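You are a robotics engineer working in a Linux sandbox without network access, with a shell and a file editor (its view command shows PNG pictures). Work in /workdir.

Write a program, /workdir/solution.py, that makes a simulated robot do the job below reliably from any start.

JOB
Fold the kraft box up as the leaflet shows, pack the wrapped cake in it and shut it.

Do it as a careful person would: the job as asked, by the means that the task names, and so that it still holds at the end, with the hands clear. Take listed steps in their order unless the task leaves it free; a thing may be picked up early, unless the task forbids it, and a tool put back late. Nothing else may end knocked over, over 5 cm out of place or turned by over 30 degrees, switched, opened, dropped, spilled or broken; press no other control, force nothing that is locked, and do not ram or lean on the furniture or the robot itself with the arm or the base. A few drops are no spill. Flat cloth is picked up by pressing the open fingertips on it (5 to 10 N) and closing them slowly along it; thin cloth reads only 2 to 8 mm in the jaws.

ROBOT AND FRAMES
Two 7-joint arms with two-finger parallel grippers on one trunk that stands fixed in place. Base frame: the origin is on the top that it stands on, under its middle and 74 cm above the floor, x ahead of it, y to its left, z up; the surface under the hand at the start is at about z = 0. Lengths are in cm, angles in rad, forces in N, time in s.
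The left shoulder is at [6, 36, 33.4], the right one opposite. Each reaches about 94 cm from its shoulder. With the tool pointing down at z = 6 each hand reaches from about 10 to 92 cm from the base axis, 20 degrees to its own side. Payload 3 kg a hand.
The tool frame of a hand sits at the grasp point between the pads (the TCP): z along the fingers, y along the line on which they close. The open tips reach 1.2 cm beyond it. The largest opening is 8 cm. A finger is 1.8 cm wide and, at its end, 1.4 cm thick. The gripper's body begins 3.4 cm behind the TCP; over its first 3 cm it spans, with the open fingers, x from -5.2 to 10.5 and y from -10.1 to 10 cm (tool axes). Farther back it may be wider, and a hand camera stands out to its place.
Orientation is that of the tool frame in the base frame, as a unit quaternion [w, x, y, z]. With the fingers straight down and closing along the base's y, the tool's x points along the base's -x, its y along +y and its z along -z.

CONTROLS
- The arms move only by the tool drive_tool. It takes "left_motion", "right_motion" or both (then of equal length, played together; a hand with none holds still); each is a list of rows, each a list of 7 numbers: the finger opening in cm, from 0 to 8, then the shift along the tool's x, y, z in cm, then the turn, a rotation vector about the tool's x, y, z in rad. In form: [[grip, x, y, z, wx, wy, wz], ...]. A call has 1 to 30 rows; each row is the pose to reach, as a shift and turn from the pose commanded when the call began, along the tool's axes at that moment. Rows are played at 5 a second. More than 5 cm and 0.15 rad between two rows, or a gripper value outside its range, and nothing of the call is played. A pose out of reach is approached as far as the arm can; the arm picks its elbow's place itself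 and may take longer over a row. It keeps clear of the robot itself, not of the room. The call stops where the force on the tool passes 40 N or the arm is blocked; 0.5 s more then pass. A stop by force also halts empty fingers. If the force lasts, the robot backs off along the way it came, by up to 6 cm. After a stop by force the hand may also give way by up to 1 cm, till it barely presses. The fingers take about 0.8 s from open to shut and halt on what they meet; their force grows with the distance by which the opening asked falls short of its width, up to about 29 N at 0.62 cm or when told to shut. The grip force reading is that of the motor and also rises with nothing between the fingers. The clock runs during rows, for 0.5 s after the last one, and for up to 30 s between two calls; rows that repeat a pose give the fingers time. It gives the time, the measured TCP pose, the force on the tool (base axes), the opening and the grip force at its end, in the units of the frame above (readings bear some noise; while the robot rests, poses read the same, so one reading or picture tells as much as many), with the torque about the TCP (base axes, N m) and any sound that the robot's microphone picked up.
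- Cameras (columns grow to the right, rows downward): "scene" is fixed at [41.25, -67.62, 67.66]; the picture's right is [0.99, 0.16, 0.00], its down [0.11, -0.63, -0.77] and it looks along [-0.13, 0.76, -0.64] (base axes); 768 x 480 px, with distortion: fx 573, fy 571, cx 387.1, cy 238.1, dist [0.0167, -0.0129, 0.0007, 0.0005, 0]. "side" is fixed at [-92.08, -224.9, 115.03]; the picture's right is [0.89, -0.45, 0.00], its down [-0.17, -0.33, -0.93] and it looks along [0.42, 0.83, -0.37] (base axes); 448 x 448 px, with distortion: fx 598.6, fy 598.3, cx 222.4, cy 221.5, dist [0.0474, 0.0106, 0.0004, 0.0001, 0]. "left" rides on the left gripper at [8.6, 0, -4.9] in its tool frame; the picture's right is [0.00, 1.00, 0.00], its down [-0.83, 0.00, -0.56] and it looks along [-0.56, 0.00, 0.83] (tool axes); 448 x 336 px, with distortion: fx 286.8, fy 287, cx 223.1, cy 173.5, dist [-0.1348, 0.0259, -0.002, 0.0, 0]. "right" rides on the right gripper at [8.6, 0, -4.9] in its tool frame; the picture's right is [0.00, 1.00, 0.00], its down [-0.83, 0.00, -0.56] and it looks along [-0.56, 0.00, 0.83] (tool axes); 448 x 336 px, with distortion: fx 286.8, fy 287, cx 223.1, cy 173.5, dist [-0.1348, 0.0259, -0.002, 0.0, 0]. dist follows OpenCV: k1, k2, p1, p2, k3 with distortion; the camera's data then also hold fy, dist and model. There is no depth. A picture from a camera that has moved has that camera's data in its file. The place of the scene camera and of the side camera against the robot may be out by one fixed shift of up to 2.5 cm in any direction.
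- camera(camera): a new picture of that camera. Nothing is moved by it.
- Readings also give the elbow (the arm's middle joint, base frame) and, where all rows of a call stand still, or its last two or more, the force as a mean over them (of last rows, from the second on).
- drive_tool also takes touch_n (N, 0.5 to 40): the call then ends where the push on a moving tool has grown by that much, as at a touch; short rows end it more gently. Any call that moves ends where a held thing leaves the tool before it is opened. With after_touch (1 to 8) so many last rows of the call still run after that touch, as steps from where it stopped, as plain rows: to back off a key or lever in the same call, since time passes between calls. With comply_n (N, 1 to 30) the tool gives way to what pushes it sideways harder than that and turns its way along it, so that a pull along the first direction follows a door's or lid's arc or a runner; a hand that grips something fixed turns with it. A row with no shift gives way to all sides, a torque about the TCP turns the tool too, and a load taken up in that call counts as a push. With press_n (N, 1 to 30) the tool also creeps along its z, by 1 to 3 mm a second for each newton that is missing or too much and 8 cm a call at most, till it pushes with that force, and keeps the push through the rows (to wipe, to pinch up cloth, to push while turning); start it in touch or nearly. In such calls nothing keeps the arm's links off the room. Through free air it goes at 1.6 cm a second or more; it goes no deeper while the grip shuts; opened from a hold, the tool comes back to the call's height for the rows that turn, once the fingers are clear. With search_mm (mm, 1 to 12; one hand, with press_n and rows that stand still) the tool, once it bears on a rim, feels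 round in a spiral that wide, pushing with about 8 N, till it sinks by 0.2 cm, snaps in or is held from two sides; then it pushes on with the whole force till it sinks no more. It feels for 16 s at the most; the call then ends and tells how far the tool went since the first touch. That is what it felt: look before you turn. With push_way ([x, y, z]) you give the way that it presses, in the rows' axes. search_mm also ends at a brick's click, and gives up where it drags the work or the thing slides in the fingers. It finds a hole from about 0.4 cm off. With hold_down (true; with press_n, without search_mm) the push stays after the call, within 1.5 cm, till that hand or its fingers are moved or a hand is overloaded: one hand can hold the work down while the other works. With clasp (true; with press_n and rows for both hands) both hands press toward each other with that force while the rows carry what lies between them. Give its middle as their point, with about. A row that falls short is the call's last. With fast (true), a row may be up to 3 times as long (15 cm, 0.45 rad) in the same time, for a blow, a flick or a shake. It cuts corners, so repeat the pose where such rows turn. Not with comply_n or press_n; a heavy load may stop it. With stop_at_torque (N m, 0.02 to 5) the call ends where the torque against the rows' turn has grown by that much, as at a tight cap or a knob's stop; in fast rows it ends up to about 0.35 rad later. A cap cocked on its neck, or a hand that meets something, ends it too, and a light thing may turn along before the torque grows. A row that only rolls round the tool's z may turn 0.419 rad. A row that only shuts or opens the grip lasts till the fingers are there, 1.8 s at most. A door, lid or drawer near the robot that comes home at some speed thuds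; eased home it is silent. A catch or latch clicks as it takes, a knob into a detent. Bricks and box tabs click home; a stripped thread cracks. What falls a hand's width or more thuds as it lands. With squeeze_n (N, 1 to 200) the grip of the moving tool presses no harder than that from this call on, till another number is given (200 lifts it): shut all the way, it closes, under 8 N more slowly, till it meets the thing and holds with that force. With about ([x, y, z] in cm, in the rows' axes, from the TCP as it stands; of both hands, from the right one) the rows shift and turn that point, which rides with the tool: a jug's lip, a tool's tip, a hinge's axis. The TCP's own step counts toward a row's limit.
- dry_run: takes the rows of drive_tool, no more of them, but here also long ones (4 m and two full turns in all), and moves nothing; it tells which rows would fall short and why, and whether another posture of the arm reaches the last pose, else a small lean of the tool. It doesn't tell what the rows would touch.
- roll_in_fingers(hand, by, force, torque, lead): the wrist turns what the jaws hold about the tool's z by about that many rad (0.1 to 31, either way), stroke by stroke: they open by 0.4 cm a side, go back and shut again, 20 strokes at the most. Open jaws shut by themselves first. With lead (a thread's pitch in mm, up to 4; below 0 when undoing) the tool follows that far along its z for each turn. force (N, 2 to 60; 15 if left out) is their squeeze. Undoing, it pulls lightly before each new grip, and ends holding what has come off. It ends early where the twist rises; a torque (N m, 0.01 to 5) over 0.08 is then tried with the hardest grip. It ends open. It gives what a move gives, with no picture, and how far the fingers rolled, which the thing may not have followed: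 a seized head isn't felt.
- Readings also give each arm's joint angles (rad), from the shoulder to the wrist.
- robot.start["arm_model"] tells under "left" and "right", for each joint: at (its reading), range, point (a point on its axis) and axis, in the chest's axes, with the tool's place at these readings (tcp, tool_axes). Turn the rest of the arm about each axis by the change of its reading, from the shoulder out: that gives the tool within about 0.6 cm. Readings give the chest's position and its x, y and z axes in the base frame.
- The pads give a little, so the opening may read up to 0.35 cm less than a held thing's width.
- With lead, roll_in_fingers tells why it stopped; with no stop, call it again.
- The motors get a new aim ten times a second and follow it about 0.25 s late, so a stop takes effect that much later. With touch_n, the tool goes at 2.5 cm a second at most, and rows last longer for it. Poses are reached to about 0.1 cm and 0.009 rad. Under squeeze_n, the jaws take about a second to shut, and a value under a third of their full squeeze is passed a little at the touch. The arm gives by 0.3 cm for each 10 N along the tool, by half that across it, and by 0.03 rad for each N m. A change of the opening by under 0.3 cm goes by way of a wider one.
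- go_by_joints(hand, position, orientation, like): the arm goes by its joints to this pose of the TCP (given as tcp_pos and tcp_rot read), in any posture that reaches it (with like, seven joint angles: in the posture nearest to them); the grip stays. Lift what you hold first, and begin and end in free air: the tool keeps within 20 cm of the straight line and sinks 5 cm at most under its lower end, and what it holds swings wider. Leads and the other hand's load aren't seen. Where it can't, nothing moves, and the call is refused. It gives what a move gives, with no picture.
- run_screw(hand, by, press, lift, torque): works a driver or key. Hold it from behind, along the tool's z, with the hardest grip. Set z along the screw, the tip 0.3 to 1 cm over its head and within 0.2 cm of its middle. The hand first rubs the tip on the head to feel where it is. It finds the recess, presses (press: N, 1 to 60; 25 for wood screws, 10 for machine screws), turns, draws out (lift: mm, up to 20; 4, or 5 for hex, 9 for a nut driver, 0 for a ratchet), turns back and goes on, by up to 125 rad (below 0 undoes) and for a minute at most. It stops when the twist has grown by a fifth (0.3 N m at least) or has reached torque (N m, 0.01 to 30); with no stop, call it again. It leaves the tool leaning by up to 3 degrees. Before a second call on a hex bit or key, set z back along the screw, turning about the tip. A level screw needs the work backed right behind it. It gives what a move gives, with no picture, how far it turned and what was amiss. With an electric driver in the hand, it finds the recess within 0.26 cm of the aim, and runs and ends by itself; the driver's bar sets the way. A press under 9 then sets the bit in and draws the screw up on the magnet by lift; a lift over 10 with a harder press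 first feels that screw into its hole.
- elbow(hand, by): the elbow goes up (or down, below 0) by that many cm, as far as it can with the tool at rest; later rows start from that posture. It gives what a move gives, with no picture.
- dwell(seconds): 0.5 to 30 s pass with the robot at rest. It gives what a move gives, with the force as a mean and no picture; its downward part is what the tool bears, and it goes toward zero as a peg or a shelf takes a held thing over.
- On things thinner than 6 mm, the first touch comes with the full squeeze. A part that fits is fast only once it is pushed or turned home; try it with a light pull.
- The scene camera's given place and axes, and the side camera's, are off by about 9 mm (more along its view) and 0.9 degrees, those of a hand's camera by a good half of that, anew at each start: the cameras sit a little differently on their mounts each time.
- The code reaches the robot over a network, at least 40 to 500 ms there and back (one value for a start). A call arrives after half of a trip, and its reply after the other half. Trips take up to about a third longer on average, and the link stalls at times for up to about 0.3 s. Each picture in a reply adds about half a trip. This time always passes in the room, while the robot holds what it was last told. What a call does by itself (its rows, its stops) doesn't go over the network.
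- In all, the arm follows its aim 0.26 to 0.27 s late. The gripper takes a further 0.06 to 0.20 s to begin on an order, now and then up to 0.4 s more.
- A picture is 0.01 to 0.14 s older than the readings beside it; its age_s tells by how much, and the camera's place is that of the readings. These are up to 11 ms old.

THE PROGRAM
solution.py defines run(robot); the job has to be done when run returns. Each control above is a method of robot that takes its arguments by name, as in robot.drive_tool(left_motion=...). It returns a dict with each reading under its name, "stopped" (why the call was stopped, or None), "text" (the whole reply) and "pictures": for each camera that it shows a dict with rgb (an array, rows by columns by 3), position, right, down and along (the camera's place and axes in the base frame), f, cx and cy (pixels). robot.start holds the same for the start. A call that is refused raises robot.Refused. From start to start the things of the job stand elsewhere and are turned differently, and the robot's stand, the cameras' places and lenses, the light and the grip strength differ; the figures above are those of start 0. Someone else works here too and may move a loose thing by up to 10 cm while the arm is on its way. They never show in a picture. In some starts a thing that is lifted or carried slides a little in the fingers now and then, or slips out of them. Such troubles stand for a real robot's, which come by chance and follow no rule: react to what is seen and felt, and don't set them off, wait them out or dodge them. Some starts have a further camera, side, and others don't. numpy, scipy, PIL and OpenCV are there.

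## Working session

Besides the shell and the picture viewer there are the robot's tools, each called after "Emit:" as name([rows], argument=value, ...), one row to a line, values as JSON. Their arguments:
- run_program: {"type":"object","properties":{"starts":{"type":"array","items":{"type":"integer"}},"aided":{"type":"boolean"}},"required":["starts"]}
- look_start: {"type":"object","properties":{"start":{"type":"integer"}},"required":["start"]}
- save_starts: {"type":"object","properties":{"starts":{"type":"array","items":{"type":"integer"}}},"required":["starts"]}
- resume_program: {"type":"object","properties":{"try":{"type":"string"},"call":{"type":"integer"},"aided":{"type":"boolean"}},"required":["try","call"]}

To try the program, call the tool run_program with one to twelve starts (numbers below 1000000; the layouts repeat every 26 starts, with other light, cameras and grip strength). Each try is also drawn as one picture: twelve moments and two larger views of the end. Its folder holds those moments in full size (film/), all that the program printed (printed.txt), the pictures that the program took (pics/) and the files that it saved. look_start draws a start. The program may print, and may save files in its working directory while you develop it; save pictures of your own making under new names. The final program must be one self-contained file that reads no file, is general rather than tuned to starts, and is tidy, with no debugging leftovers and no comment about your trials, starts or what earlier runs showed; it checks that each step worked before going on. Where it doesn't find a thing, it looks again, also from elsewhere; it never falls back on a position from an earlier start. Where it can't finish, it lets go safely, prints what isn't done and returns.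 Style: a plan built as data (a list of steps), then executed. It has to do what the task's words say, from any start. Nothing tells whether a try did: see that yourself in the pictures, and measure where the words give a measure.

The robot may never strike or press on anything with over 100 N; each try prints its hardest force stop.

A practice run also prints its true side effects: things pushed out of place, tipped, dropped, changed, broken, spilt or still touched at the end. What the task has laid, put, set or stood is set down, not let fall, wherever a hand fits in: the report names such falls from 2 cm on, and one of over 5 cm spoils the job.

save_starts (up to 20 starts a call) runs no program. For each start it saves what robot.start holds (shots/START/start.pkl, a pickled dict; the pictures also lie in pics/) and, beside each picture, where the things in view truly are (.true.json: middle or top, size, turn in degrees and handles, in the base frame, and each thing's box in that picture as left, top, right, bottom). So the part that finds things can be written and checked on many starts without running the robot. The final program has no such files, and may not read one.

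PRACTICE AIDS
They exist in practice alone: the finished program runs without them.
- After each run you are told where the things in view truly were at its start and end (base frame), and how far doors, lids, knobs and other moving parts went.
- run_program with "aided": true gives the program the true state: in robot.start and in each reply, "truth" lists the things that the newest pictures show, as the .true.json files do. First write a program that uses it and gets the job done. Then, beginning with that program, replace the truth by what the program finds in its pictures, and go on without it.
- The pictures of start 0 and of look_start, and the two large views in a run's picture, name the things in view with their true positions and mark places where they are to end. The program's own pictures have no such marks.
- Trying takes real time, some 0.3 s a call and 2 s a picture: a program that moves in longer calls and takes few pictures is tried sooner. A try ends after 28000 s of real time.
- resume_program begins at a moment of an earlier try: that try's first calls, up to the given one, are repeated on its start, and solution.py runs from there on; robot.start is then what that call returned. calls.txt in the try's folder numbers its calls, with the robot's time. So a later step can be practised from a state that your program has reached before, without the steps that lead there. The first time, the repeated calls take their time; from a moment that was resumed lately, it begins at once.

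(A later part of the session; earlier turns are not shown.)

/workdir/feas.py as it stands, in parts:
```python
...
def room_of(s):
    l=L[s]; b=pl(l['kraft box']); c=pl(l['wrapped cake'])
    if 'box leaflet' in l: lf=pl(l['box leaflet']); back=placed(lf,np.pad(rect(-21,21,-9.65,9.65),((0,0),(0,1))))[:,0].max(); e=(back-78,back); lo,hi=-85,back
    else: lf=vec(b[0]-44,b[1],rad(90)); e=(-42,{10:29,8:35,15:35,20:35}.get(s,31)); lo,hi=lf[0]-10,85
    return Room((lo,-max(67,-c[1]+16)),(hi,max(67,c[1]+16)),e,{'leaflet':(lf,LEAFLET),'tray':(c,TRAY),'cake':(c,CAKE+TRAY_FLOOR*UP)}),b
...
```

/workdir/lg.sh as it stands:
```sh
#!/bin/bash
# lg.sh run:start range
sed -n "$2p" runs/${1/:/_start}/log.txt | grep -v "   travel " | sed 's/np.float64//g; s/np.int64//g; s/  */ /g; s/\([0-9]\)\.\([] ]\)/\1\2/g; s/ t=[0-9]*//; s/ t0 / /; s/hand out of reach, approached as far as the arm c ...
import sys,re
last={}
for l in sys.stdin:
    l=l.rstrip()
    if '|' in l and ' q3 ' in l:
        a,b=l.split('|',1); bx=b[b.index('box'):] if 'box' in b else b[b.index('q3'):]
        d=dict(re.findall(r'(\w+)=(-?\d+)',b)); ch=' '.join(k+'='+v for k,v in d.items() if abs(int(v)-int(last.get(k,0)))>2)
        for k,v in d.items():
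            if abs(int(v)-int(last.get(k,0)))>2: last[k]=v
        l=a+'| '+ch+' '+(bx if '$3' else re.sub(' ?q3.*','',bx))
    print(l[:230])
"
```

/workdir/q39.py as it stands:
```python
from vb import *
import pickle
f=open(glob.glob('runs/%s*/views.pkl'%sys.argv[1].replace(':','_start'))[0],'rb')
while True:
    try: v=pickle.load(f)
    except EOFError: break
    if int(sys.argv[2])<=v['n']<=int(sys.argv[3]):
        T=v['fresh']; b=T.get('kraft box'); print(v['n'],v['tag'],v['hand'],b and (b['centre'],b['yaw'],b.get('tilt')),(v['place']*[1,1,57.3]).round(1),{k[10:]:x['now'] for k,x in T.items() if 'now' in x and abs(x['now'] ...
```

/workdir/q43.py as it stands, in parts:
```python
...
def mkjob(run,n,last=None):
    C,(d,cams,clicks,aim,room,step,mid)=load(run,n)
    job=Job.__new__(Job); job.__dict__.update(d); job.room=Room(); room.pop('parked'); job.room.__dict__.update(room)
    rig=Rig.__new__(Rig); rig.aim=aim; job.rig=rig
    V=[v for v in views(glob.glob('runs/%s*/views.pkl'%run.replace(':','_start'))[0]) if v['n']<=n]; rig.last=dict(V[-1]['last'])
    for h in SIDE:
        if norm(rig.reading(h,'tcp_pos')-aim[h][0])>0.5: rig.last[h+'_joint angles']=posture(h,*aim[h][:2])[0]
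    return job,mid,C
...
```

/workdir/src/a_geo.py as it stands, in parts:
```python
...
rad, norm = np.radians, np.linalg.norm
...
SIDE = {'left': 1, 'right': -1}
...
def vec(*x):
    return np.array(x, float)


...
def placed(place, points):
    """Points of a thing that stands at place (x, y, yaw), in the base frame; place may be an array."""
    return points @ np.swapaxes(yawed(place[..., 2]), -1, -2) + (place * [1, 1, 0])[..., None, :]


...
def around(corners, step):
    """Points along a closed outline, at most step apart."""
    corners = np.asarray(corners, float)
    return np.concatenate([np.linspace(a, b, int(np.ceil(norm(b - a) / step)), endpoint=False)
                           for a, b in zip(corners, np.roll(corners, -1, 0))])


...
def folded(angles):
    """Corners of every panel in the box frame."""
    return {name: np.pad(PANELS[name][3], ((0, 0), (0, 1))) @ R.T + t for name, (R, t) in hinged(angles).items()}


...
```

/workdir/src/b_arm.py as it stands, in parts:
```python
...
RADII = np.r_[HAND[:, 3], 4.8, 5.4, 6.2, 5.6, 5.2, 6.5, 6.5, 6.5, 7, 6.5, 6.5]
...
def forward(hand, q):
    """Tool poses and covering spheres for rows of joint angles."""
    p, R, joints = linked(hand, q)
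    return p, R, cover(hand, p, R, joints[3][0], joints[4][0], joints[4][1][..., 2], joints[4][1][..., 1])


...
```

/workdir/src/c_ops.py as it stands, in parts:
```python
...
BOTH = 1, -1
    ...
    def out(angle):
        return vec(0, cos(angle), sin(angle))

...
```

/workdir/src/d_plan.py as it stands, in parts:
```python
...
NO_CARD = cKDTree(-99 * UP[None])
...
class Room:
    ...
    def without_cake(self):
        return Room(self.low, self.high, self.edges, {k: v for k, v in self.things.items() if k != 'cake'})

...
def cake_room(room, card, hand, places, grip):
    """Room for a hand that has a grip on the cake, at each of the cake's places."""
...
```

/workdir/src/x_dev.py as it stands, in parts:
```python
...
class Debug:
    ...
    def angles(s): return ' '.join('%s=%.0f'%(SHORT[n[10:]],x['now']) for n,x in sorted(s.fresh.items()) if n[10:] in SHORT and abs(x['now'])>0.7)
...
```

```bash
cd /workdir && ./lg.sh 072:120 20,56 | cut -c1-220; echo; ./lg.sh 072:120 395,530| cut -c1-220
```

```text
 calib 0.96 [0.06 0.04 0.5 ]
 tray 0.68 [ 20.6 -29.1 15.8]
 map_room leaflet 0.54
room [-85 -79] [ 70 101] [-5 70] {'leaflet': [57.1, 21.4, -81.9], 'tray': [20.6, -29.4, 14.1], 'cake': [20.6, -29.4, 14.1], 0: [18.5, -60.5, 0.0]}
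CK 52 lift_flap {}
== left ('tuck', -0.5, -1, (55, 25, 1, -3.5), False) spare 1.6 [(('right', (0, 19, 270)), array([ 7., 14., -79]))]
 tray 0.61 [ 20.8 -29 12.9]
 cake 0.87 [0.47 0.09 0.42]
 fits glance *12.73/0.91 sd 0.28 err [0.14 0.18 0.27]
 ?? arms 14.2 2/21 | l body 19.7 #30 at [-12 28 60] q [-0.44 -0.89 0 2.75 0 1.28 -0.44] | r body 4.7 #24 at [21 18 23] q [ 1.2 0.76 -0.04 1.78 -0.16 0.83 1.09]
 fits find *4.73/0.93 sd 0.20 err [ 0.01 -0.01 0.24]
 room here 1.5
 fits glance *12.05/0.84 sd 0.49 err [-0.03 0 0.01]
 72 enter r [ 1.1 14.2 8.7] F [-0 0 0] g=4.01 |  box [-0 0 0]
 ?? arms 24.3 32/21 | l body 19.7 #30 at [-12 28 60] q [-0.44 -0.89 0 2.75 0 1.28 -0.44] | r body 1.4 #24 at [ 9 0 16] q [ 1.54 0.64 -0.24 2.42 -0.15 -0.34 0.38]
 75 press r [ 0.9 14.2 1.6] F [ 4 -1 13] g=4.01 |  box [0.1 0.1 0 ]
 fits glance *5.72/0.89 sd 0.45 err [-0.03 -0.02 0.13]
 78 enter l [-2.1 33.8 8.3] F [1 0 0] g=0.00 |  box [-0 -0 0.1]
 !! stopped in row 2 (left hand): the force on the tool passed its limit at 40 N (the readings are from after the stop); the commanded pose is now the measured one
 ?? arms 3.8 24/19 | l body 11.7 #23 at [30 25 22] q [ 0.4 0.34 0 2.8 0.05 -0 0.54] | r body 1.3 #24 at [ 9 0 16] q [ 1.54 0.64 -0.24 2.42 -0.14 -0.35 0.37]
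FAILED a hand was stopped on its way
 fits find *4.72/0.94 4.68/0.94 sd 0.20 err [-0.12 0.03 -0.11]
CK 94 lift_flap {}
== left ('tuck', 0, -1, (55, 25, 1, -3.5), False) spare 1.6 []

 tray 0.68 [ 21.1 -29.1 14.8]
 cake 0.86 [ 0.05 0.02 -0.2 ]
shift cake left (3.5, 1, -36, -20) [ 32.5 12.5 -25.20604016]
pick 0.7 left (3.5, 1, -36, -20) [5.50509321]
 cake 0.71 [ 0.01 0.41 -0.99]
477 cake l [20.7 -1.8 4.5] F [ 1 -0 0] g=6.13 | B=85 F=84 lfe=90 li=92 lt=87 L=-84 rbe=90 rfe=90 ri=92 rw=-8 ro=90 rt=87 box [ -2.1 2.4 -16.4]
 ?? arms 46.7 26/24 | l body 14.2 #2 at [32 24 10] q [ 0.26 0.27 0.18 2.64 0.92 0.7 -2.78] | r body 19.9 #30 at [-12 -28 60] q [-0.43 -0.89 -0 2.75 -0 1.28 -0.44]
 tray 0.47 [ 31.4 -20.2 -62.9]
 cake 0.92 [ 0.27 -0.15 1.44]
pick 2.3 left (0, -1, 0, 0) [1.20442256]
 cake 0.78 [-0.21 -0.02 0.6 ]
493 cake l [-19.5 -2.7 4.1] F [ 0 0 -0] g=5.59 | lbe=90 lw=-5 lo=90 T=54 box [ -2.5 5.7 -37.9] t29
498 travel l [ 0 0.1 13.8] F [ 0 0 -3] g=5.59 |  box [ -2.4 5.7 -38.4] t29
 ?? arms 24.5 24/32 | l body 12.9 #24 at [17 -2 30] q [ 1.09 0.25 0 2.47 -0 0.42 -0.78] | r body 20.0 #30 at [-12 -28 60] q [-0.43 -0.89 -0.01 2.75 -0 1.28 -0.44]
FAILED something is in the way of the cake
 ?? arms 38.8 26/32 | l body 11.7 #23 at [24 18 25] q [ 0.83 0.21 -0.04 2.87 0.14 0.06 1.42] | r body 20.0 #30 at [-12 -28 60] q [-0.43 -0.89 -0.01 2.75 -0 1.28 -0.44]
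 fits find 1.47/0.16 *2.58/0.40 sd 0.26 err [0.08 2.13 0.56]
 fits find 2.79/0.11 *5.46/0.31 sd 0.22 err [0.03 2.14 0.54] L-11 B-9
 fits find 2.63/0.04 *7.07/0.63 sd 0.45 err [-0.08 1.47 0.25] L-32
 fits find 2.39/0.05 *5.81/0.71 sd 0.44 err [-0.21 1.48 -0.01] lfe-9 B-17
CK 515 lower_cake {'tuck': 54, 'front': 88, ('front ear', 1): 90, ('front ear', -1): 90, 'back': 67, 'lid': -99, ('back ear', -1): 90, ('back ear', 1): 90, ('outer', 1): 90, ('top', 1): 90, ('inner', 1): 90, ('outer', -1
 tray 0.50 [ 16.1 -13.9 46.2]
 cake 0.88 [-0.12 0.02 -0.15]
== left (1,) spare 2.2 [(('left', ('front', 0, 0, -1)), array([ 34., -18., 288]))]
 tray 0.58 [ 20.6 -29.6 14.7]
 cake 0.33 [-11.01 -63.35 47.34]
 fits glance *7.27/0.07 sd 0.75 err [ 0.53 6.82 14.93] B-17 L-23 rw+8
 fits find 4.47/0.09 *7.27/0.16 sd 0.75 err [ 0.12 1.31 -3.75] L-19 B-11 rw+8
 fits find 8.80/0.13 *11.18/0.22 sd 0.63 err [-0.27 2.61 -5.34] L-20 rw+8 B-8
 fits find 5.88/0.17 *9.44/0.84 sd 0.26 err [-0.4 0.06 -0.41] rw+8 lbe-8
FAILED the box has been moved
 fits find *5.44/0.73 5.44/0.73 sd 0.60 err [-0.6 -0.09 -2.84] rw+8
CK 532 lower_cake {'tuck': 52, 'front': 80, ('front ear', 1): 90, ('front ear', -1): 90, 'back': 85, 'lid': -76, ('back ear', -1): 90, ('back ear', 1): 90, ('outer', 1): 90, ('top', 1): 90, ('inner', 1): 90, ('outer', -1
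 tray 0.57 [ 16.1 -40.6 0.1]
 cake 0.87 [ 0.13 0.2 -0.21]
== left (1,) spare 2.0 [(('right', ('tuck', -1, 25, -1)), array([ 19., -8., 210]))]
 tray 0.73 [ 18.8 -33.3 108.1]
 cake 0.33 [-11.04 -63.35 46.84]
== right (1,) spare 2.3 [(('right', ('tuck', 1, 25, -1)), array([ 29., -12., 270]))]
 fits glance *4.94/0.72 sd 0.52 err [-0.55 -0.12 -2.81] rw+8
543 take1 r [ 4.2 20.7 13.4] F [-0 -0 -0] g=0.18 | L=-76 box [-0.6 -0.1 -2.8] t4
548 take3 r [ 4.4 20.7 12.6] F [0 1 0] g=0.18 | L=-81 T=64 box [-0.4 -0.4 -1.8] t5
 mend 3.5 bow 0.3 [ 0.36 -0.05 -0.36 -0 0.14 0.04 -0.1 ]
551 slid r [ 4.3 20.8 12.5] F [-0 -0 0] g=0.18 |  box [-0.2 -0.3 -1.8] t4
 fits find *5.14/0.91 sd 0.36 err [0.05 0.77 0.15] rw+7 L-8
 room here 3.0
 tray 0.45 [ 26.9 -17.6 153 ]
 cake 0.90 [-0.16 0.11 -0.03]
pick 5.9 right (0, -1, 0, 0) [7.14808583]
 cake 0.84 [-0.07 -0.04 0.39]
565 cake r [-25.6 1.5 4.2] F [ 1 1 -0] g=5.60 | L=-75 T=55 box [0 0.8 0.2] t6
568 travel r [ 0 0.1 13.9] F [ 0 -1 -3] g=5.60 |  box [0 0.8 0.2] t6
 ?? arms 39.5 32/25 | l body 19.9 #30 at [-11 28 60] q [-0.43 -0.88 0 2.75 0 1.28 -0.43] | r body 12.1 #23 at [ 24 -19 26] q [ 0.74 0.15 0.02 2.88 -0.01 0.11 -0.83]
571 set down r [-0.1 0.2 5.3] F [-0 1 0] g=6.57 |  box [-0 0.8 0.2] t6
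572 go r [ 0.3 0.2 15.4] F [ 1 -0 -0] g=6.57 |  box [-0 0.8 0.2] t6
 fits find 7.18/0.78 *7.19/0.78 sd 0.21 err [-0.08 0.48 0.02] rw+7
 tray 0.59 [ 20.6 -28.7 199.1]
 cake 0.62 [-0.19 0.02 -0.35]
CK 577 fold_wing {'tuck': 57, 'front': 83, ('front ear', 1): 90, ('front ear', -1): 90, 'back': 82, 'lid': -82, ('back ear', -1): 90, ('back ear', 1): 90, ('outer', 1): 90, ('top', 1): 90, ('inner', 1): 90, ('outer', -1)
== right ((-1, 25, 1), 1, -1) spare 1.6 [(('right', ('front', -1, 30, 1)), array([ 26., -11., 291])), (('left', ('tuck', -1, 25, 1)), array([ 26., -11., 291]))]
 tray 0.62 [ 20.3 -29.2 13.5]
 cake 0.25 [-16.04 -34.67 89.34]
== right ((-1, 25, 1), 1, -1) spare 1.6 [(('left', ('front', 0, 0, 1)), array([ 28., -7., 301])), (('left', ('tuck', -1, 25, 1)), array([ 28., -7., 301]))]
 fits glance *6.74/0.69 sd 0.29 err [-0.28 0.03 -0.12]
 fits find 6.46/0.68 *6.46/0.68 sd 0.43 err [ 0.02 -0.84 0.08] rw+7 B-12
 ?? arms 14.7 21/32 | l body 4.1 #21 at [ 15 -13 32] q [ 1.5 0.37 -0.2 2.36 -0.46 0.4 -2.95] | r body 19.8 #30 at [-12 -28 60] q [-0.43 -0.89 0 2.75 0 1.28 -0.43]
FAILED a hand was stopped on its way
 !! stopped in row 3 (left hand): the force on the tool passed its limit at 47 N (the readings are from after the stop); the commanded pose is now the measured one
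 ?? arms 18.5 21/32 | l body 7.2 #21 at [ 21 -13 33] q [ 1.2 0.36 0.05 2.34 -0.14 0.42 -3.33] | r body 19.8 #30 at [-12 -28 60] q [-0.43 -0.89 0 2.75 0 1.28 -0.43]
FAILED a hand was stopped on its way
 fits find *4.65/0.82 sd 0.51 err [-0.25 -0.81 -0.61] L+8 rw+7 B-12 rbe-7
CK 595 fold_wing {'tuck': 53, 'front': 81, ('front ear', 1): 90, ('front ear', -1): 90, 'back': 72, 'lid': -73, ('back ear', -1): 90, ('back ear', 1): 90, ('outer', 1): 90, ('top', 1): 90, ('inner', 1): 90, ('outer', -1)
== right ((-1, 25, -1), 1, -1) spare 1.6 [(('right', ('front', -1, 30, 1)), array([ 28., 13., 212])), (('left', ('tuck', -1, 25, -1)), array([ 28., 13., 572]))]
 tray 0.60 [ 20.4 -30 15.9]
 cake 0.55 [-0.54 0.15 -1.3 ]
 fits glance *4.42/0.52 sd 0.21 err [ 0.07 0.19 -0.89] B-16
 fits find *3.94/0.83 sd 0.51 err [ 0.17 -0.96 -0.21] B-13 rw+7
 ?? arms 23.9 32/21 | l body 19.9 #30 at [-12 28 60] q [-0.43 -0.89 -0 2.75 -0 1.28 -0.43] | r body 6.4 #24 at [10 -4 29] q [ 1.79 0.16 -0.59 2.65 -0.3 0.82 -3.27]
FAILED a hand was stopped on its way
 !! stopped in row 2 (right hand): the force on the tool passed its limit at 49 N (the readings are from after the stop); the commanded pose is now the measured one
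 ?? arms 24.9 32/21 | l body 19.9 #30 at [-12 28 60] q [-0.43 -0.89 -0 2.75 -0 1.28 -0.43] | r body 7.5 #24 at [11 -4 29] q [ 1.75 0.16 -0.58 2.64 -0.26 0.82 -3.37]
FAILED a hand was stopped on its way
 fits find *3.73/0.88 sd 0.53 err [ 0.04 -0.87 -0.3 ] L+8 rw+7 B-7
CK 613 fold_wing {'tuck': 54, 'front': 94, ('front ear', 1): 90, ('front ear', -1): 90, 'back': 77, 'lid': -76, ('back ear', -1): 90, ('back ear', 1): 90, ('outer', 1): 90, ('top', 1): 90, ('inner', 1): 90, ('outer', -1)
== right ((-1, 25, 1), 1, -1) spare 1.6 [(('left', ('front', 0, 0, -1)), array([ 26., -5., 297])), (('left', ('tuck', -1, 25, 1)), array([ 26., -5., 297]))]
 tray 0.62 [ 20.4 -29.9 14.7]
 cake 0.82 [-0 -0.14 1.55]
 fits glance *7.33/0.74 sd 0.30 err [-0.02 -1.61 0.44] F+12 B-12 L+6
622 take1 l [ 0 -5.2 6.3] F [-0 -1 -0] g=0.28 | F=91 box [-0 -0.7 -0.6]
627 take3 l [ 0 -6.2 6.5] F [-0 -0 -2] g=0.16 |  box [-0.1 0.2 0.4] t1
```

```bash
cd /workdir && sed -n 76,84p runs/072_start120/calls.txt | cut -c1-260; cat q33.py; sed -n 38,49p runs/072_start120/log.txt | cut -c1-250; sed -n 383,404p runs/072_start120/log.txt | grep -v "^CK" | cut -c1-220; ls runs/072_start120 runs/072_start120/film
```

```text
76 157.4 s go_by_joints
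77 158.7 s drive_tool
78 158.8 s camera
79 160.2 s drive_tool
80 161.2 s drive_tool
81 162.2 s drive_tool
82 163.2 s drive_tool
83 164.2 s drive_tool
84 165.2 s drive_tool
from vb import *
import pickle
M=pickle.load(open(glob.glob('runs/%s*/motions.pkl'%sys.argv[1].replace(':','_start'))[0],'rb'))
for n,Q,m,o in M:
    if int(sys.argv[2])<=n<=int(sys.argv[3]):
        for k,rows in m.items():
            h=k[:-7]; print(n,h,o,len(rows),np.round(rows[-1],2),*[(forward(h,np.array([q[h]]))[0][0].round(2),np.round(q[h],2)) for q in Q])
   travel right 0 [[12.0, 10.4, 37.4, 37.9, 14.0, 12.0], [19.8, 8.1, 50.9, 34.7, 40.7, 12.0]] 
   travel right 0 [[19.8, 8.2, 50.8, 34.6, 40.7, 12.0], [3.1, 23.3, 7.2, 7.3, 20.5, 12.0]] 
    fits glance *12.05/0.84 sd 0.49 err [-0.03  0.    0.01] 
 72 enter  r [ 1.1 14.2  8.7] F [-0.  0.  0.] g=4.01 |  box [-0.  0.  0.] t0 t=151 q3 0.00 -0.28 gap 21.6 real 21.5 dev 0.1 0.1
   ?? arms 24.3 32/21 | l body 19.7 #30 at [-12.  28.  60.] q [-0.44 -0.89  0.    2.75  0.    1.28 -0.44] | r body 1.4 #24 at [ 9.  0. 16.] q [ 1.54  0.64 -0.24  2.42 -0.15 -0.34  0.38]
 75 press  r [ 0.9 14.2  1.6] F [ 4. -1. 13.] g=4.01 |  box [0.1 0.1 0. ] t0 t=155 q3 0.00 -0.24 gap 24.4 real 24.4 dev 0.1 0.2
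   travel left 0 [[19.7, 8.0, 36.3, 34.7, 23.4, 12.0], [14.9, 8.5, 6.5, 6.9, 4.9, 12.0]] 
    fits glance *5.72/0.89 sd 0.45 err [-0.03 -0.02  0.13] 
 78 enter  l [-2.1 33.8  8.3] F [1. 0. 0.] g=0.00 |  box [-0.  -0.   0.1] t0 t=159 q3 0.08 -0.24 gap 6.2 real 6.2 dev 0.1 0.2
   !! stopped in row 2 (left hand): the force on the tool passed its limit at 40 N (the readings are from after the stop); the commanded pose is now the measured one
   ?? arms 3.8 24/19 | l body 11.7 #23 at [30. 25. 22.] q [ 0.4   0.34  0.    2.8   0.05 -0.    0.54] | r body 1.3 #24 at [ 9.  0. 16.] q [ 1.54  0.64 -0.24  2.42 -0.14 -0.35  0.37]
FAILED a hand was stopped on its way
== left (-1,) spare 2.4 [(('left', ('tuck', 0, 0, -1)), array([ 28.,  -7., 253.]))]
   travel right 0 [[15.6, 18.4, 16.2, 23.8, 7.0, 12.0], [15.3, 16.6, 18.3, 26.0, 7.2, 12.0]] 
    tray 0.66 [ 21.1 -29.1  14.8]
    cake 0.86 [ 0.06 -0.01 -0.22]
   travel right 0 [[15.3, 16.8, 18.3, 26.0, 7.3, 12.0], [19.8, 8.1, 28.7, 34.7, 25.4, 12.0]] 
   mend 2.1 bow 0.1 [ 0.13 -0.01 -0.16 -0.01  0.11  0.01 -0.07]
462 slid   l [ 0.1 20.5 12.2] F [ 0. -1.  0.] g=0.14 | B=85 lbe=90 li=92 lw=-4 lo=90 lt=87 L=-83 rbe=90 ri=92 rw=-8 ro=90 rt=87 T=66 box [-0.1  0.  -0.2] t0 t=917 q3 0.07 -0.00 gap 19.4 real 19.7 dev 0.5 0.1
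   travel left 0 [[27.3, 1.7, 4.0, 15.1, 19.4, 12.0], [16.1, 10.8, 23.4, 32.5, 9.6, 12.0]] 
    fits find *5.19/0.91 sd 0.30 err [-0.15  0.03 -0.42] rw+7 rbe-7
   room here 3.9
   travel left 0 [[16.3, 10.8, 22.6, 32.4, 9.9, 12.0], [19.8, 8.1, 47.6, 34.7, 40.9, 12.0]] 
   travel right 0 [[19.9, 8.1, 33.2, 34.7, 40.8, 12.0], [10.0, 14.2, 12.9, 19.0, 47.5, 12.0]] 
    tray 0.68 [ 21.1 -29.1  14.8]
    cake 0.86 [ 0.05  0.02 -0.2 ]
shift cake left (3.5, 1, -36, -20) [ 32.5         12.5        -25.20604016]
pick 0.7 left (3.5, 1, -36, -20) [5.50509321]
   travel right 0 [[10.1, 14.2, 12.9, 19.0, 47.3, 12.0], [19.8, 8.1, 33.2, 34.7, 40.8, 12.0]] 
   travel left 0 [[19.8, 8.1, 47.5, 34.7, 40.9, 12.0], [3.7, 4.6, 0.5, 7.8, 13.1, 12.0]] 
    cake 0.71 [ 0.01  0.41 -0.99]
477 cake   l [20.7 -1.8  4.5] F [ 1. -0.  0.] g=6.13 | B=85 F=84 lfe=90 li=92 lt=87 L=-84 rbe=90 rfe=90 ri=92 rw=-8 ro=90 rt=87 box [ -2.1   2.4 -16.4] t0 t=946 q3 0.68 -0.01 gap 14.9 real 15.3 dev 0.5 0.2
   travel left 2 [[1.3, -0.8, -0.9, 0.4, 14.1, 6.2], [14.8, 3.5, 8.7, 0.2, 46.6, 6.3]] 
runs/072_start120:
calls.txt
ck.pkl
film
film.png
log.txt
motions.pkl
pics
printed.txt
solution.py
views.pkl

runs/072_start120/film:
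00_0s.png
01_33s.png
02_88s.png
03_151s.png
04_223s.png
05_364s.png
06_507s.png
07_785s.png
08_920s.png
09_1085s.png
10_1337s.png
11_1523s.png
```

```bash
cd /workdir && cat src/b_arm.py; cat chain.py feas.py | head -90
```

```text
# ---------------------------------------------------------------- the arms

HAND = np.array(
    [(0, 0, 0, 1.6), (0, 0, -2.6, 2.4)]
    + [(0, y, z, 3.0) for y in (-7.4, -3.7, 0, 3.7, 7.4) for z in (-6.2, -9)] + [(0, y, -11.6, 3.0) for y in (-6.2, 6.2)]
    + [(-3.6, 0, -6.6, 2.4), (5, 0, -8, 1.9), (7.4, 0, -7.3, 1.9), (9.7, 0, -6.6, 2.1)]
    + [(0, 0, -14, 4.6), (0, 0, -18, 4.6), (0, 0, -22, 4.9), (0, 0, -25, 5.5)])
RADII = np.r_[HAND[:, 3], 4.8, 5.4, 6.2, 5.6, 5.2, 6.5, 6.5, 6.5, 7, 6.5, 6.5]
SWAY = np.r_[0.5 + 0 * HAND[:, 3], 0.5, 0.5, 0.5, 0.6, 0.7, 1, 1, 1.2, 1.2, 1, 0.7]
LOWEST, HIGHEST = vec(-2.8, -1.65, -2.8, 0.75, -2.75, -0.5, -3.54), vec(2.8, 1.65, 2.8, 3.03, 2.75, 3, 1.97)
LEVER, ARM_LEVER = vec(10, 10, 10, 30, 10, 15, 15), vec(55, 55, 35, 45, 25, 25, 11)
LINKS = np.array([(0, 0, 0), (0, 0, 0), (0, 0, 31.6), (8.25, 0, 0), (-8.25, 0, 38.4), (0, 0, 0), (-8.8, 0, 10.7)])


def shoulder(hand):
    return vec(6, 36 * SIDE[hand], 33.4)


def cover(hand, p, R, elbow, wrist, fore, y6):
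    """Centres of the spheres that cover an arm; fore runs along the forearm and y6 along the wrist's hinge."""
    S, mid, bulge = shoulder(hand), wrist - 22 * fore, -SIDE[hand] * y6
    links = [(p - 20.7 * R[..., 2] + wrist) / 2, wrist, *(wrist + (8 - k / 12) * bulge - k * fore for k in (0, 6, 12)),
             mid, (2 * mid + elbow) / 3, (mid + 2 * elbow) / 3, elbow, (2 * elbow + S) / 3, (elbow + 2 * S) / 3]
    return np.concatenate([p[..., None, :] + HAND[:, :3] @ np.swapaxes(R, -1, -2), np.stack(links, -2)], -2)


def linked(hand, q):
    """Tool poses for rows of joint angles, and each joint's place, frame and axis."""
    p, R, joints = shoulder(hand), np.eye(3), []
    for i, link in enumerate(LINKS):
        axis = EV if i % 2 else -SIDE[hand] * UP
        p, R = p + R @ link, R @ turn(q[:, i:i + 1] * axis)
        joints.append((p, R, R @ axis))
    return p + 10 * R[..., 2], R, joints


def forward(hand, q):
    """Tool poses and covering spheres for rows of joint angles."""
    p, R, joints = linked(hand, q)
    return p, R, cover(hand, p, R, joints[3][0], joints[4][0], joints[4][1][..., 2], joints[4][1][..., 1])


def follow(hand, q, p, R):
    """Rows of joint angles after the tool has been driven to poses close by: the arm takes the least change of its joints."""
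    for _ in range(2):
        at, axes, joints = linked(hand, q)
        J = np.stack([np.c_[np.cross(axis, at - point) / 100, axis] for point, _, axis in joints], -1)
        miss = np.c_[(p - at) / 100, rotvec(R @ np.swapaxes(axes, 1, 2))]
        q = q + dot(np.swapaxes(J, 1, 2), np.linalg.solve(J @ np.swapaxes(J, 1, 2) + 1e-5 * np.eye(6), miss[..., None]).swapaxes(1, 2))[..., 0]
    return q


def spun(v, axis, angle):
    along = dot(v, axis) * axis
    return along + np.cos(angle) * (v - along) + np.sin(angle) * np.cross(axis, v)


def spare_reach(q):
    """How far joint angles are from the ends of their ranges, roughly in cm at the tool."""
    return np.minimum((q - LOWEST) * LEVER, (HIGHEST - q) * LEVER).min(-1)


def posture(hand, p, R):
    """The elbow-up posture for tool poses: joint angles, spare reach, spheres."""
    s, S, x, z = SIDE[hand], shoulder(hand), R[..., 0], R[..., 2]
    a, b = np.hypot(31.6, 8.25), np.hypot(38.4, 8.25)
    lead_a, lead_b = np.arctan2(8.25, 31.6), np.arctan2(8.25, 38.4)
    flange = p - 20.7 * z
    offset = ahead = unit(np.cross(z, np.cross(UP, flange - S)))
    aside = np.cross(ahead, z)
    for last in (False, False, False, True):
        wrist = flange - 8.8 * offset
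        d = wrist - S
        out, D = unit(d * [1, 1, 0]), np.clip(norm(d, axis=-1, keepdims=True), 8, 71.5)
        q2 = np.arctan2(dot(d, out), d[..., 2:]) - np.arccos((a * a + D * D - b * b) / (2 * a * D)) - lead_a
        q4 = np.pi + lead_a + lead_b - np.arccos((a * a + b * b - D * D) / (2 * a * b))
        fore = out * np.sin(q2 + q4) + UP * np.cos(q2 + q4)
        if not last:
            u, v = dot(fore, ahead), dot(fore, aside)
            offset = unit(v * aside + ahead * (u + (0.3 - np.minimum(u, 0)) * np.maximum(1 - (v / 0.4) ** 2, 0)))
    line, y6 = unit(d), np.cross(offset, z)
    level = dot(fore, line) * dot(line, y6)
    u, v = dot(fore, y6) - level, dot(np.cross(line, fore), y6)
    share = -level / np.maximum(np.hypot(u, v), 1e-9)
    swing = np.arctan2(v, u) - np.copysign(np.arccos(np.clip(share, -1, 1)), v)
    fore, y4, upper, bent = (spun(w, line, swing) for w in (
        fore, np.cross(UP, out), *(out * np.sin(k) + UP * np.cos(k) for k in (q2, q2 + lead_a))))
    y2 = unit(np.cross(UP, upper + 1e-6 * out))
    y2 = y2 * np.copysign(1, dot(y2, y4))
    q = np.concatenate([
        s * np.arctan2(y2[..., :1], y2[..., 1:2]), np.arctan2(dot(upper, np.cross(y2, UP)), upper[..., 2:]),
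        -s * np.arctan2(dot(y4, np.cross(upper, y2)), dot(y4, y2)), q4,
        -s * np.arctan2(dot(y6, np.cross(fore, y4)), dot(y6, y4)), np.arctan2(dot(fore, offset), dot(fore, z)),
        wrap(-s * np.arctan2(dot(x, y6), -dot(x, offset)) + 0.785) - 0.785], -1)
    spare = np.minimum.reduce([spare_reach(q), 10 * (1 - abs(swing[..., 0])), 20 * (0.97 - abs(share[..., 0]))])
    return q, spare, cover(hand, p, R, S + a * bent, wrist, fore, y6)


def arm_gap(P, Q, radii=RADII):
    """Least gap between two arms' spheres."""
    d = (P * P).sum(-1)[..., :, None] + (Q * Q).sum(-1)[..., None, :] - 2 * P @ np.swapaxes(Q, -1, -2)
    return (np.sqrt(np.maximum(d, 0)) - radii[:, None] - radii).min((-1, -2))


def body_gap(P, own=0):
    """Distance of points to the robot's mast and columns; an arm, on side own, is kept further off their feet."""
    def post(back, front, side, top, radius):
        return np.sqrt((x - np.clip(x, back, front)) ** 2 + (y - side) ** 2 + np.maximum(z - top, 0) ** 2) - radius

    x, y, z = P[..., 0], P[..., 1], P[..., 2]
    d = np.minimum(post(-8, -0.5, 0, 6.4, 5.6), post(3.2 - 0.4 * z, 0.75 - 0.14 * z, 0, z, np.interp(z, [10, 32], [3.3, 1.1])))
    for s in (1, -1):
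        d = np.minimum(d, post(-1, 6, 36 * s, 12, 11.3 if own else 9.3))
        if s != own:
            r = np.hypot(x - 6, y - 36 * s)
            d = np.minimum(d, np.minimum(np.maximum(r - 7.5, z - 33), np.hypot(r, z - 33.4) - 14.8))
    return d


def block_gap(P, place, size, sloped=False):
    """Distance of points to a block on the table; a sloped one leans back along its y."""
    X = (P - place * [1, 1, 0]) @ yawed(place[2])
    u, v, w = abs(X[..., 0]) - size[0] / 2, abs(X[..., 1]) - size[1] / 2, X[..., 2] - size[2]
    d = np.sqrt(np.maximum(u, 0) ** 2 + np.maximum(v, 0) ** 2 + np.maximum(w, 0) ** 2)
    d = d + np.minimum(np.maximum(np.maximum(u, v), w), 0)
    return np.maximum(d, 0.46 * X[..., 2] - 0.89 * (X[..., 1] + size[1] / 2)) if sloped else d
from diag import *
def nearest(r,jobs):
    out=[]
    for job,w in product(jobs,SIDE):
        g=(OTHER[w],job['grasp']) if job['grasp'] else None
        live=np.flatnonzero(np.isfinite(r.cost[r.layer(g)]))
        if len(live):
            sp=r.room.fold_room(r.places[live],r.room.card_room(r.places[live],card_points(*job['states'])),job,w,r.state,-4); i=sp.argmax(); out.append((sp[i],r.places[live[i]],job,w))
    out.sort(key=lambda x:-x[0])
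    return ''.join('\n      %.1f %s %s %s %s'%(sp,(p*[1,1,57.3]).round(),w,j['choice'],why(r.room,p,j,w,r.state)) for sp,p,j,w in out[:2])+' least %.1f card %.1f'%(r.least,r.card_room(r.places[r.start][None])[0])
N=int(sys.argv[1])
for s in map(int,sys.argv[2:]):
    room,place=room_of(s); state={}; held=None; print('==',s,place[:2],np.degrees(place[2]).round()); T=time.process_time(); takes=0
    for _,b,*ch in PLAN[:N]:
      while variants(b,state,*ch):
        r=Routes(room,place,state,held); jobs=variants(b,state,*ch); name=b.__name__
        try: job,w,legs,spare=choose(r,jobs); place=legs[-1][1][-1] if legs else place
        except Failed: print(name,'NONE',np.isfinite(r.cost[0]).sum(),nearest(r,jobs)); job=jobs[0]; state={**state,**job['after']}; held=None; continue
        takes+=sum(g!=held for g,p in legs)
        print('%-10s %-5s %s spare %.1f'%(name,w,np.r_[place[:2],np.degrees(wrap(place[2]))].round(),spare),job['choice'],[(g[0][0]+str(g[1][0])[0],len(p)) for g,p in legs],why(room,place,job,w,state) if spare<1.3 else '',flush=True)
        state={**state,**job['after']}; held=(OTHER[w],job['grasp']) if job['grasp'] else None
        if b is lower_cake: room=room.without_cake()
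    print('takes',takes,'cpu %.0f'%(time.process_time()-T))
import sys,time,pickle
exec(''.join(open(f'src/{f}.py').read() for f in('a_geo','b_arm','c_ops','d_plan')))
s=open('src/g_run.py').read(); exec(s[s.index('TUCK_HOLDS ='):])
L=pickle.load(open('lay.pkl','rb'))
def pl(t): return vec(t[0][0],t[0][1],rad(t[2]))
def room_of(s):
    l=L[s]; b=pl(l['kraft box']); c=pl(l['wrapped cake'])
    if 'box leaflet' in l: lf=pl(l['box leaflet']); back=placed(lf,np.pad(rect(-21,21,-9.65,9.65),((0,0),(0,1))))[:,0].max(); e=(back-78,back); lo,hi=-85,back
    else: lf=vec(b[0]-44,b[1],rad(90)); e=(-42,{10:29,8:35,15:35,20:35}.get(s,31)); lo,hi=lf[0]-10,85
    return Room((lo,-max(67,-c[1]+16)),(hi,max(67,c[1]+16)),e,{'leaflet':(lf,LEAFLET),'tray':(c,TRAY),'cake':(c,CAKE+TRAY_FLOOR*UP)}),b
if __name__=='__main__':
  N=int(sys.argv[1])
  for s in map(int,sys.argv[2:]):
    room,place=room_of(s); state={}; held=None; print('==',s,place[:2],np.degrees(place[2]).round())
    for b,*ch in PLAN[:N]:
        t=time.time(); r=Routes(room,place,state,held); t1=time.time(); jobs=variants(b,state,*ch); name=b.__name__
        try: job,w,legs,place,spare=choose(r,jobs)
        except Failed: print(name,'NONE',np.isfinite(r.cost[0]).sum()); job=jobs[0]; state={**state,**job['after']}; held=None; continue
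        print('%-10s %-5s %s spare %.1f'%(name,w,np.r_[place[:2],np.degrees(wrap(place[2]))].round(),spare),job['choice'],[(g[0][0]+str(g[1][0])[0],*g[1][1:],len(p)) for g,p in legs],'%.0f+%.0fs'%(t1-t,time.time()-t1),flush=True)
        state={**state,**job['after']}; held=(OTHER[w],job['grasp']) if job['grasp'] else None
```

```bash
cd /workdir && python3 q33.py 072:120 76 82; python3 q33.py 072:120 474 484; python3 q39.py 072:120 460 500 | cut -c1-120; cat runs/072_start120/printed.txt | tail -20
```

```text
77 left {} 1 [ 0.   -0.01  0.05  0.01  0.01  0.   -0.  ] (array([38.92, 22.18,  8.22]), array([ 0.32,  0.06,  0.07,  2.85, -0.04,  0.23,  0.61])) (array([39.04, 22.35,  8.24]), array([0.3 , 0.06, 0.08, 2.85, 0.01, 0.23, 0.57]))
79 left {} 3 [ 0.    0.23  0.13  6.33 -0.01 -0.   -0.  ] (array([39.04, 22.35,  8.24]), array([0.3 , 0.06, 0.08, 2.85, 0.01, 0.23, 0.57])) (array([38.79, 22.34,  1.92]), array([0.4 , 0.32, 0.01, 2.8 , 0.05, 0.02, 0.54]))
80 left {} 2 [ 0.    0.09  0.01  0.01 -0.    0.   -0.  ] (array([38.79, 22.34,  1.92]), array([0.4 , 0.32, 0.01, 2.8 , 0.05, 0.02, 0.54])) (array([38.7 , 22.37,  1.92]), array([ 0.42,  0.32, -0.01,  2.8 ,  0.05,  0.02,  0.55]))
81 left {} 2 [ 0.   -0.01  0.04  0.46  0.    0.   -0.  ] (array([38.7 , 22.37,  1.92]), array([ 0.42,  0.32, -0.01,  2.8 ,  0.05,  0.02,  0.55])) (array([38.65, 22.3 ,  1.46]), array([ 0.42,  0.34, -0.01,  2.8 ,  0.05,  0.01,  0.55]))
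82 left {} 2 [ 0.   -0.08  0.03  0.01  0.    0.   -0.  ] (array([38.65, 22.3 ,  1.46]), array([ 0.42,  0.34, -0.01,  2.8 ,  0.05,  0.01,  0.55])) (array([38.8 , 22.47,  1.41]), array([ 0.39,  0.34,  0.01,  2.8 ,  0.06, -0.  ,  0.54]))
476 left {'touch_n': 12} 4 [ 8.    0.26 -0.09  6.77  0.01  0.    0.01] (array([ 20.2 , -21.84,  10.18]), array([ 0.6 ,  0.66,  0.8 ,  2.33,  0.56, -0.31, -1.1 ])) (array([ 19.86, -25.59,   4.47]), array([ 0.74,  0.85,  0.68,  2.14,  0.52, -0.34, -1.12]))
477 left {'squeeze_n': 14} 1 [0. 0. 0. 0. 0. 0. 0.] (array([ 19.86, -25.59,   4.47]), array([ 0.74,  0.85,  0.68,  2.14,  0.52, -0.34, -1.12])) (array([ 19.84, -25.62,   4.5 ]), array([ 0.74,  0.85,  0.68,  2.14,  0.52, -0.34, -1.12]))
478 left {} 4 [ 0. -0. -0. -4.  0.  0.  0.] (array([ 19.84, -25.62,   4.5 ]), array([ 0.74,  0.85,  0.68,  2.14,  0.52, -0.34, -1.12])) (array([ 20.07, -23.46,   7.63]), array([ 0.67,  0.74,  0.74,  2.25,  0.52, -0.32, -1.09]))
482 left {'touch_n': 5} 4 [0.   0.04 0.02 2.   0.   0.   0.  ] (array([35.7 , 17.28,  7.4 ]), array([ 0.24,  0.19,  0.13,  2.65,  0.83,  0.78, -2.72])) (array([34.77, 16.42,  5.86]), array([ 0.26,  0.23,  0.15,  2.65,  0.87,  0.74, -2.75]))
483 left {'touch_n': 4} 12 [ 0.  -0.   0.   2.9  0.   0.   0. ] (array([34.77, 16.42,  5.86]), array([ 0.26,  0.23,  0.15,  2.65,  0.87,  0.74, -2.75])) (array([34.25, 15.85,  4.51]), array([ 0.26,  0.27,  0.18,  2.64,  0.92,  0.7 , -2.78]))
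484 left {'squeeze_n': 200} 1 [ 8.   -0.03  0.   -0.04  0.    0.    0.  ] (array([34.25, 15.85,  4.51]), array([ 0.26,  0.27,  0.18,  2.64,  0.92,  0.7 , -2.78])) (array([34.21, 15.8 ,  4.51]), array([ 0.26,  0.27,  0.18,  2.64,  0.92,  0.7 , -2.78]))
467 find left ([27.7, -6.5, 0.1], -107.0, 0) [ 27.8  -6.6 252.8] {'lid': -85.3, 'tuck flap': 55.2, 'left wall top': 87.1
471 cake right ([27.7, -6.5, 0.1], -107.0, 0) [ 27.8  -6.4 252.6] {'right lid wing': -7.7, 'right wall top': 87.1, 'righ
475 cake glance left ([27.7, -6.5, 0.1], -107.0, 0) [ 27.8  -6.4 252.6] {'right wall top': 87.1, 'right front ear': 89.5
488 cake left ([23.3, -10.7, 3.0], -69.0, 29) [ 27.8  -6.4 252.6] {'left lid wing': -4.6, 'tuck flap': 54.4, 'lid': -85.
491 cake glance left ([23.3, -10.7, 3.0], -69.0, 29) [ 27.8  -6.4 252.6] {'left lid wing': -4.6, 'left wall top': 87.1, 
```

View /workdir/runs/072_start120/film.png

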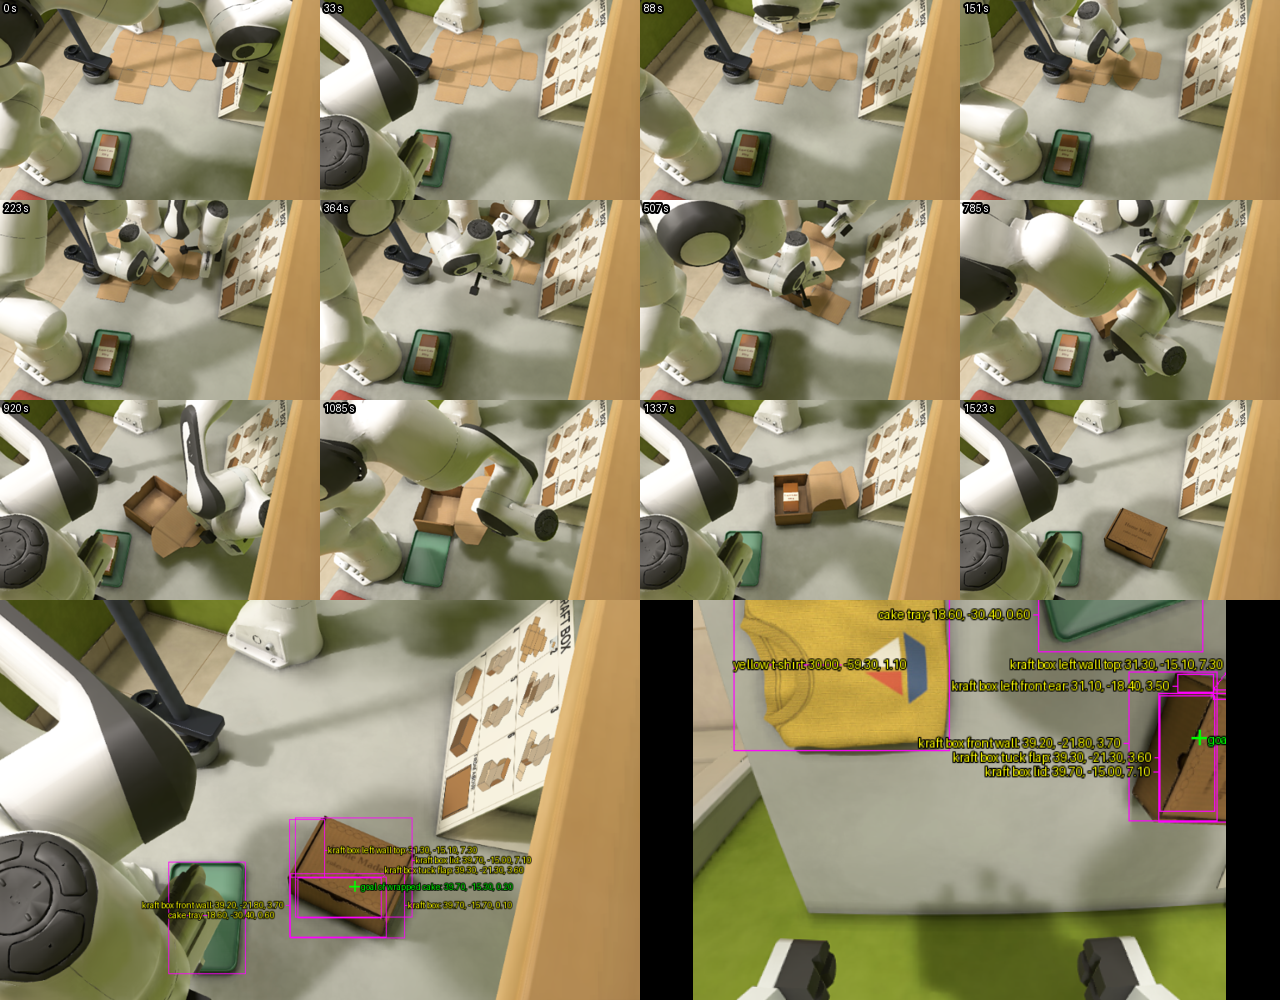

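```bash
cd /workdir && cat > q46.py <<'E'
from q43 import *
job,mid,C=mkjob('072:120',455)
job.place=vec(27.7,-6.5,rad(-107)); job.held=None
card=cKDTree(placed(job.place,np.concatenate([around(c,0.5) for c in folded(job.angles()).values()])))
for q in ([0.6,0.66,0.8,2.33,0.56,-0.31,-1.1],[0.74,0.85,0.68,2.14,0.52,-0.34,-1.12],[0.67,0.74,0.74,2.25,0.52,-0.32,-1.09]):
    S=forward('left',np.array([q]))[2][0]; d,i=card.query(S); d=d-RADII
    print([(int(k),round(d[k],1),S[k].round().tolist(),card.data[i[k]].round().tolist()) for k in np.argsort(d)[:3]])
E
python3 q46.py
cat > q47.py <<'E'
from feas import *
import pickle
for s in range(26):
    room,b=room_of(s); c=room.things['cake'][0]; r=room.without_cake(); out=[]
    for hand in SIDE:
        up=max(cake_room(r,NO_CARD,hand,c[None],(0,f))[0] for f in BOTH)
        row=[up]
        for ask in ((0,),(10,-10),(20,-20)):
            row.append(max(cake_room(r,NO_CARD,hand,c[None],g)[0] for g in product((0,2,-2,3.5,-3.5),BOTH,range(-36,37,9),ask)))
        out.append(hand[0]+' '+' '.join('%5.1f'%max(x,-9) for x in row))
    print(s,(c*[1,1,57.3]).round(),*out,sep=' | ',flush=True)
E
python3 q47.py
```

```text
[(17, np.float64(0.6), [21.0, -10.0, 10.0], [20.0, -9.0, 7.0]), (16, np.float64(2.6), [21.0, -11.0, 11.0], [21.0, -13.0, 7.0]), (15, np.float64(4.3), [21.0, -13.0, 13.0], [21.0, -13.0, 7.0])]
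[(17, np.float64(-0.0), [21.0, -14.0, 4.0], [20.0, -13.0, 4.0]), (16, np.float64(0.2), [21.0, -15.0, 6.0], [22.0, -14.0, 7.0]), (15, np.float64(1.3), [21.0, -17.0, 8.0], [22.0, -14.0, 7.0])]
[(17, np.float64(-1.1), [21.0, -12.0, 7.0], [21.0, -13.0, 7.0]), (16, np.float64(0.1), [21.0, -13.0, 9.0], [21.0, -13.0, 7.0]), (15, np.float64(2.3), [21.0, -15.0, 11.0], [21.0, -13.0, 7.0])]
0 | [ 21. -25.  12.] | l  -2.4   1.4   1.4   1.4 | r  -9.0   1.4   1.4   1.4
1 | [ 15. -58.  89.] | l  -9.0  -3.9  -3.3  -3.8 | r  -5.3   1.4   1.4   1.4
2 | [12. 18. 95.] | l  -9.0   1.0   1.4   1.4 | r  -2.7   0.1   0.9   1.4
3 | [ 24. -24. -86.] | l  -0.9   1.4   1.4   1.4 | r  -7.3   1.4   1.4   1.4
4 | [ 6. 18. 79.] | l  -9.0   0.1   0.7   1.3 | r  -3.9  -0.9   0.2   1.4
5 | [  16.   59. -117.] | l  -4.4   1.4   1.4   1.4 | r  -9.0  -7.2  -5.9  -4.9
6 | [  12.   62. -174.] | l  -2.5   1.4   1.4   1.4 | r  -9.0  -9.0  -9.0  -9.0
7 | [  19.   18. -173.] | l  -6.7   1.4   1.4   1.4 | r   1.4   1.4   1.4   1.4
8 | [   9.   69. -117.] | l   1.4   1.4   1.4   1.4 | r  -9.0  -9.0  -8.9  -8.1
9 | [ 22. -27. -89.] | l  -4.0   1.4   1.4   1.4 | r  -9.0   1.4   1.4   1.4
10 | [   0.   20. -116.] | l  -9.0  -1.2  -0.3   0.3 | r  -5.0  -1.8  -1.2   0.7
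11 | [  14.   19. -124.] | l  -9.0   1.4   1.4   1.4 | r  -1.7   1.4   1.4   1.4
12 | [  18.   59. -164.] | l  -3.5   1.4   1.4   1.4 | r  -9.0  -9.0  -9.0  -9.0
13 | [  20.  -59. -130.] | l  -9.0  -3.1  -1.9  -1.9 | r  -2.6   1.4   1.4   1.4
14 | [ 16. -18. 125.] | l  -0.2   1.4   1.4   1.4 | r  -9.0   1.4   1.4   1.4
15 | [  19.   66. -131.] | l   1.4   1.4   1.4   1.4 | r  -9.0  -5.4  -3.6  -1.9
16 | [ 21. -29.  15.] | l  -6.3  -1.4  -0.0   1.4 | r  -9.0  -1.4  -0.7  -0.1
17 | [ 20.  21. 172.] | l  -8.8   1.4   1.4   1.4 | r   0.2   1.4   1.4   1.4
18 | [  26.  -29. -156.] | l  -3.8   1.1   1.4   1.4 | r  -7.5   1.4   1.4   1.4
19 | [20. 23.  5.] | l  -9.0   1.4   1.4   1.4 | r  -0.6   1.4   1.4   1.4
20 | [ 12.  62. 121.] | l  -3.0   1.4   1.4   1.4 | r  -9.0  -6.6  -5.7  -5.7
21 | [ 16. -23.  86.] | l  -4.0  -0.1   0.4   0.7 | r  -9.0   1.1   1.4   1.4
22 | [  16.   58. -150.] | l  -5.2   0.8   0.8   1.3 | r  -9.0  -9.0  -9.0  -9.0
23 | [ 6. 19. 64.] | l  -9.0   1.2   1.4   1.4 | r  -3.2   1.0   1.4   1.4
24 | [  1. -17.  12.] | l  -4.1  -2.9  -2.9  -2.8 | r  -9.0  -0.8  -0.5   0.3
25 | [ 13.  65. 161.] | l  -0.4   1.4   1.4   1.4 | r  -9.0  -9.0  -9.0  -9.0
```

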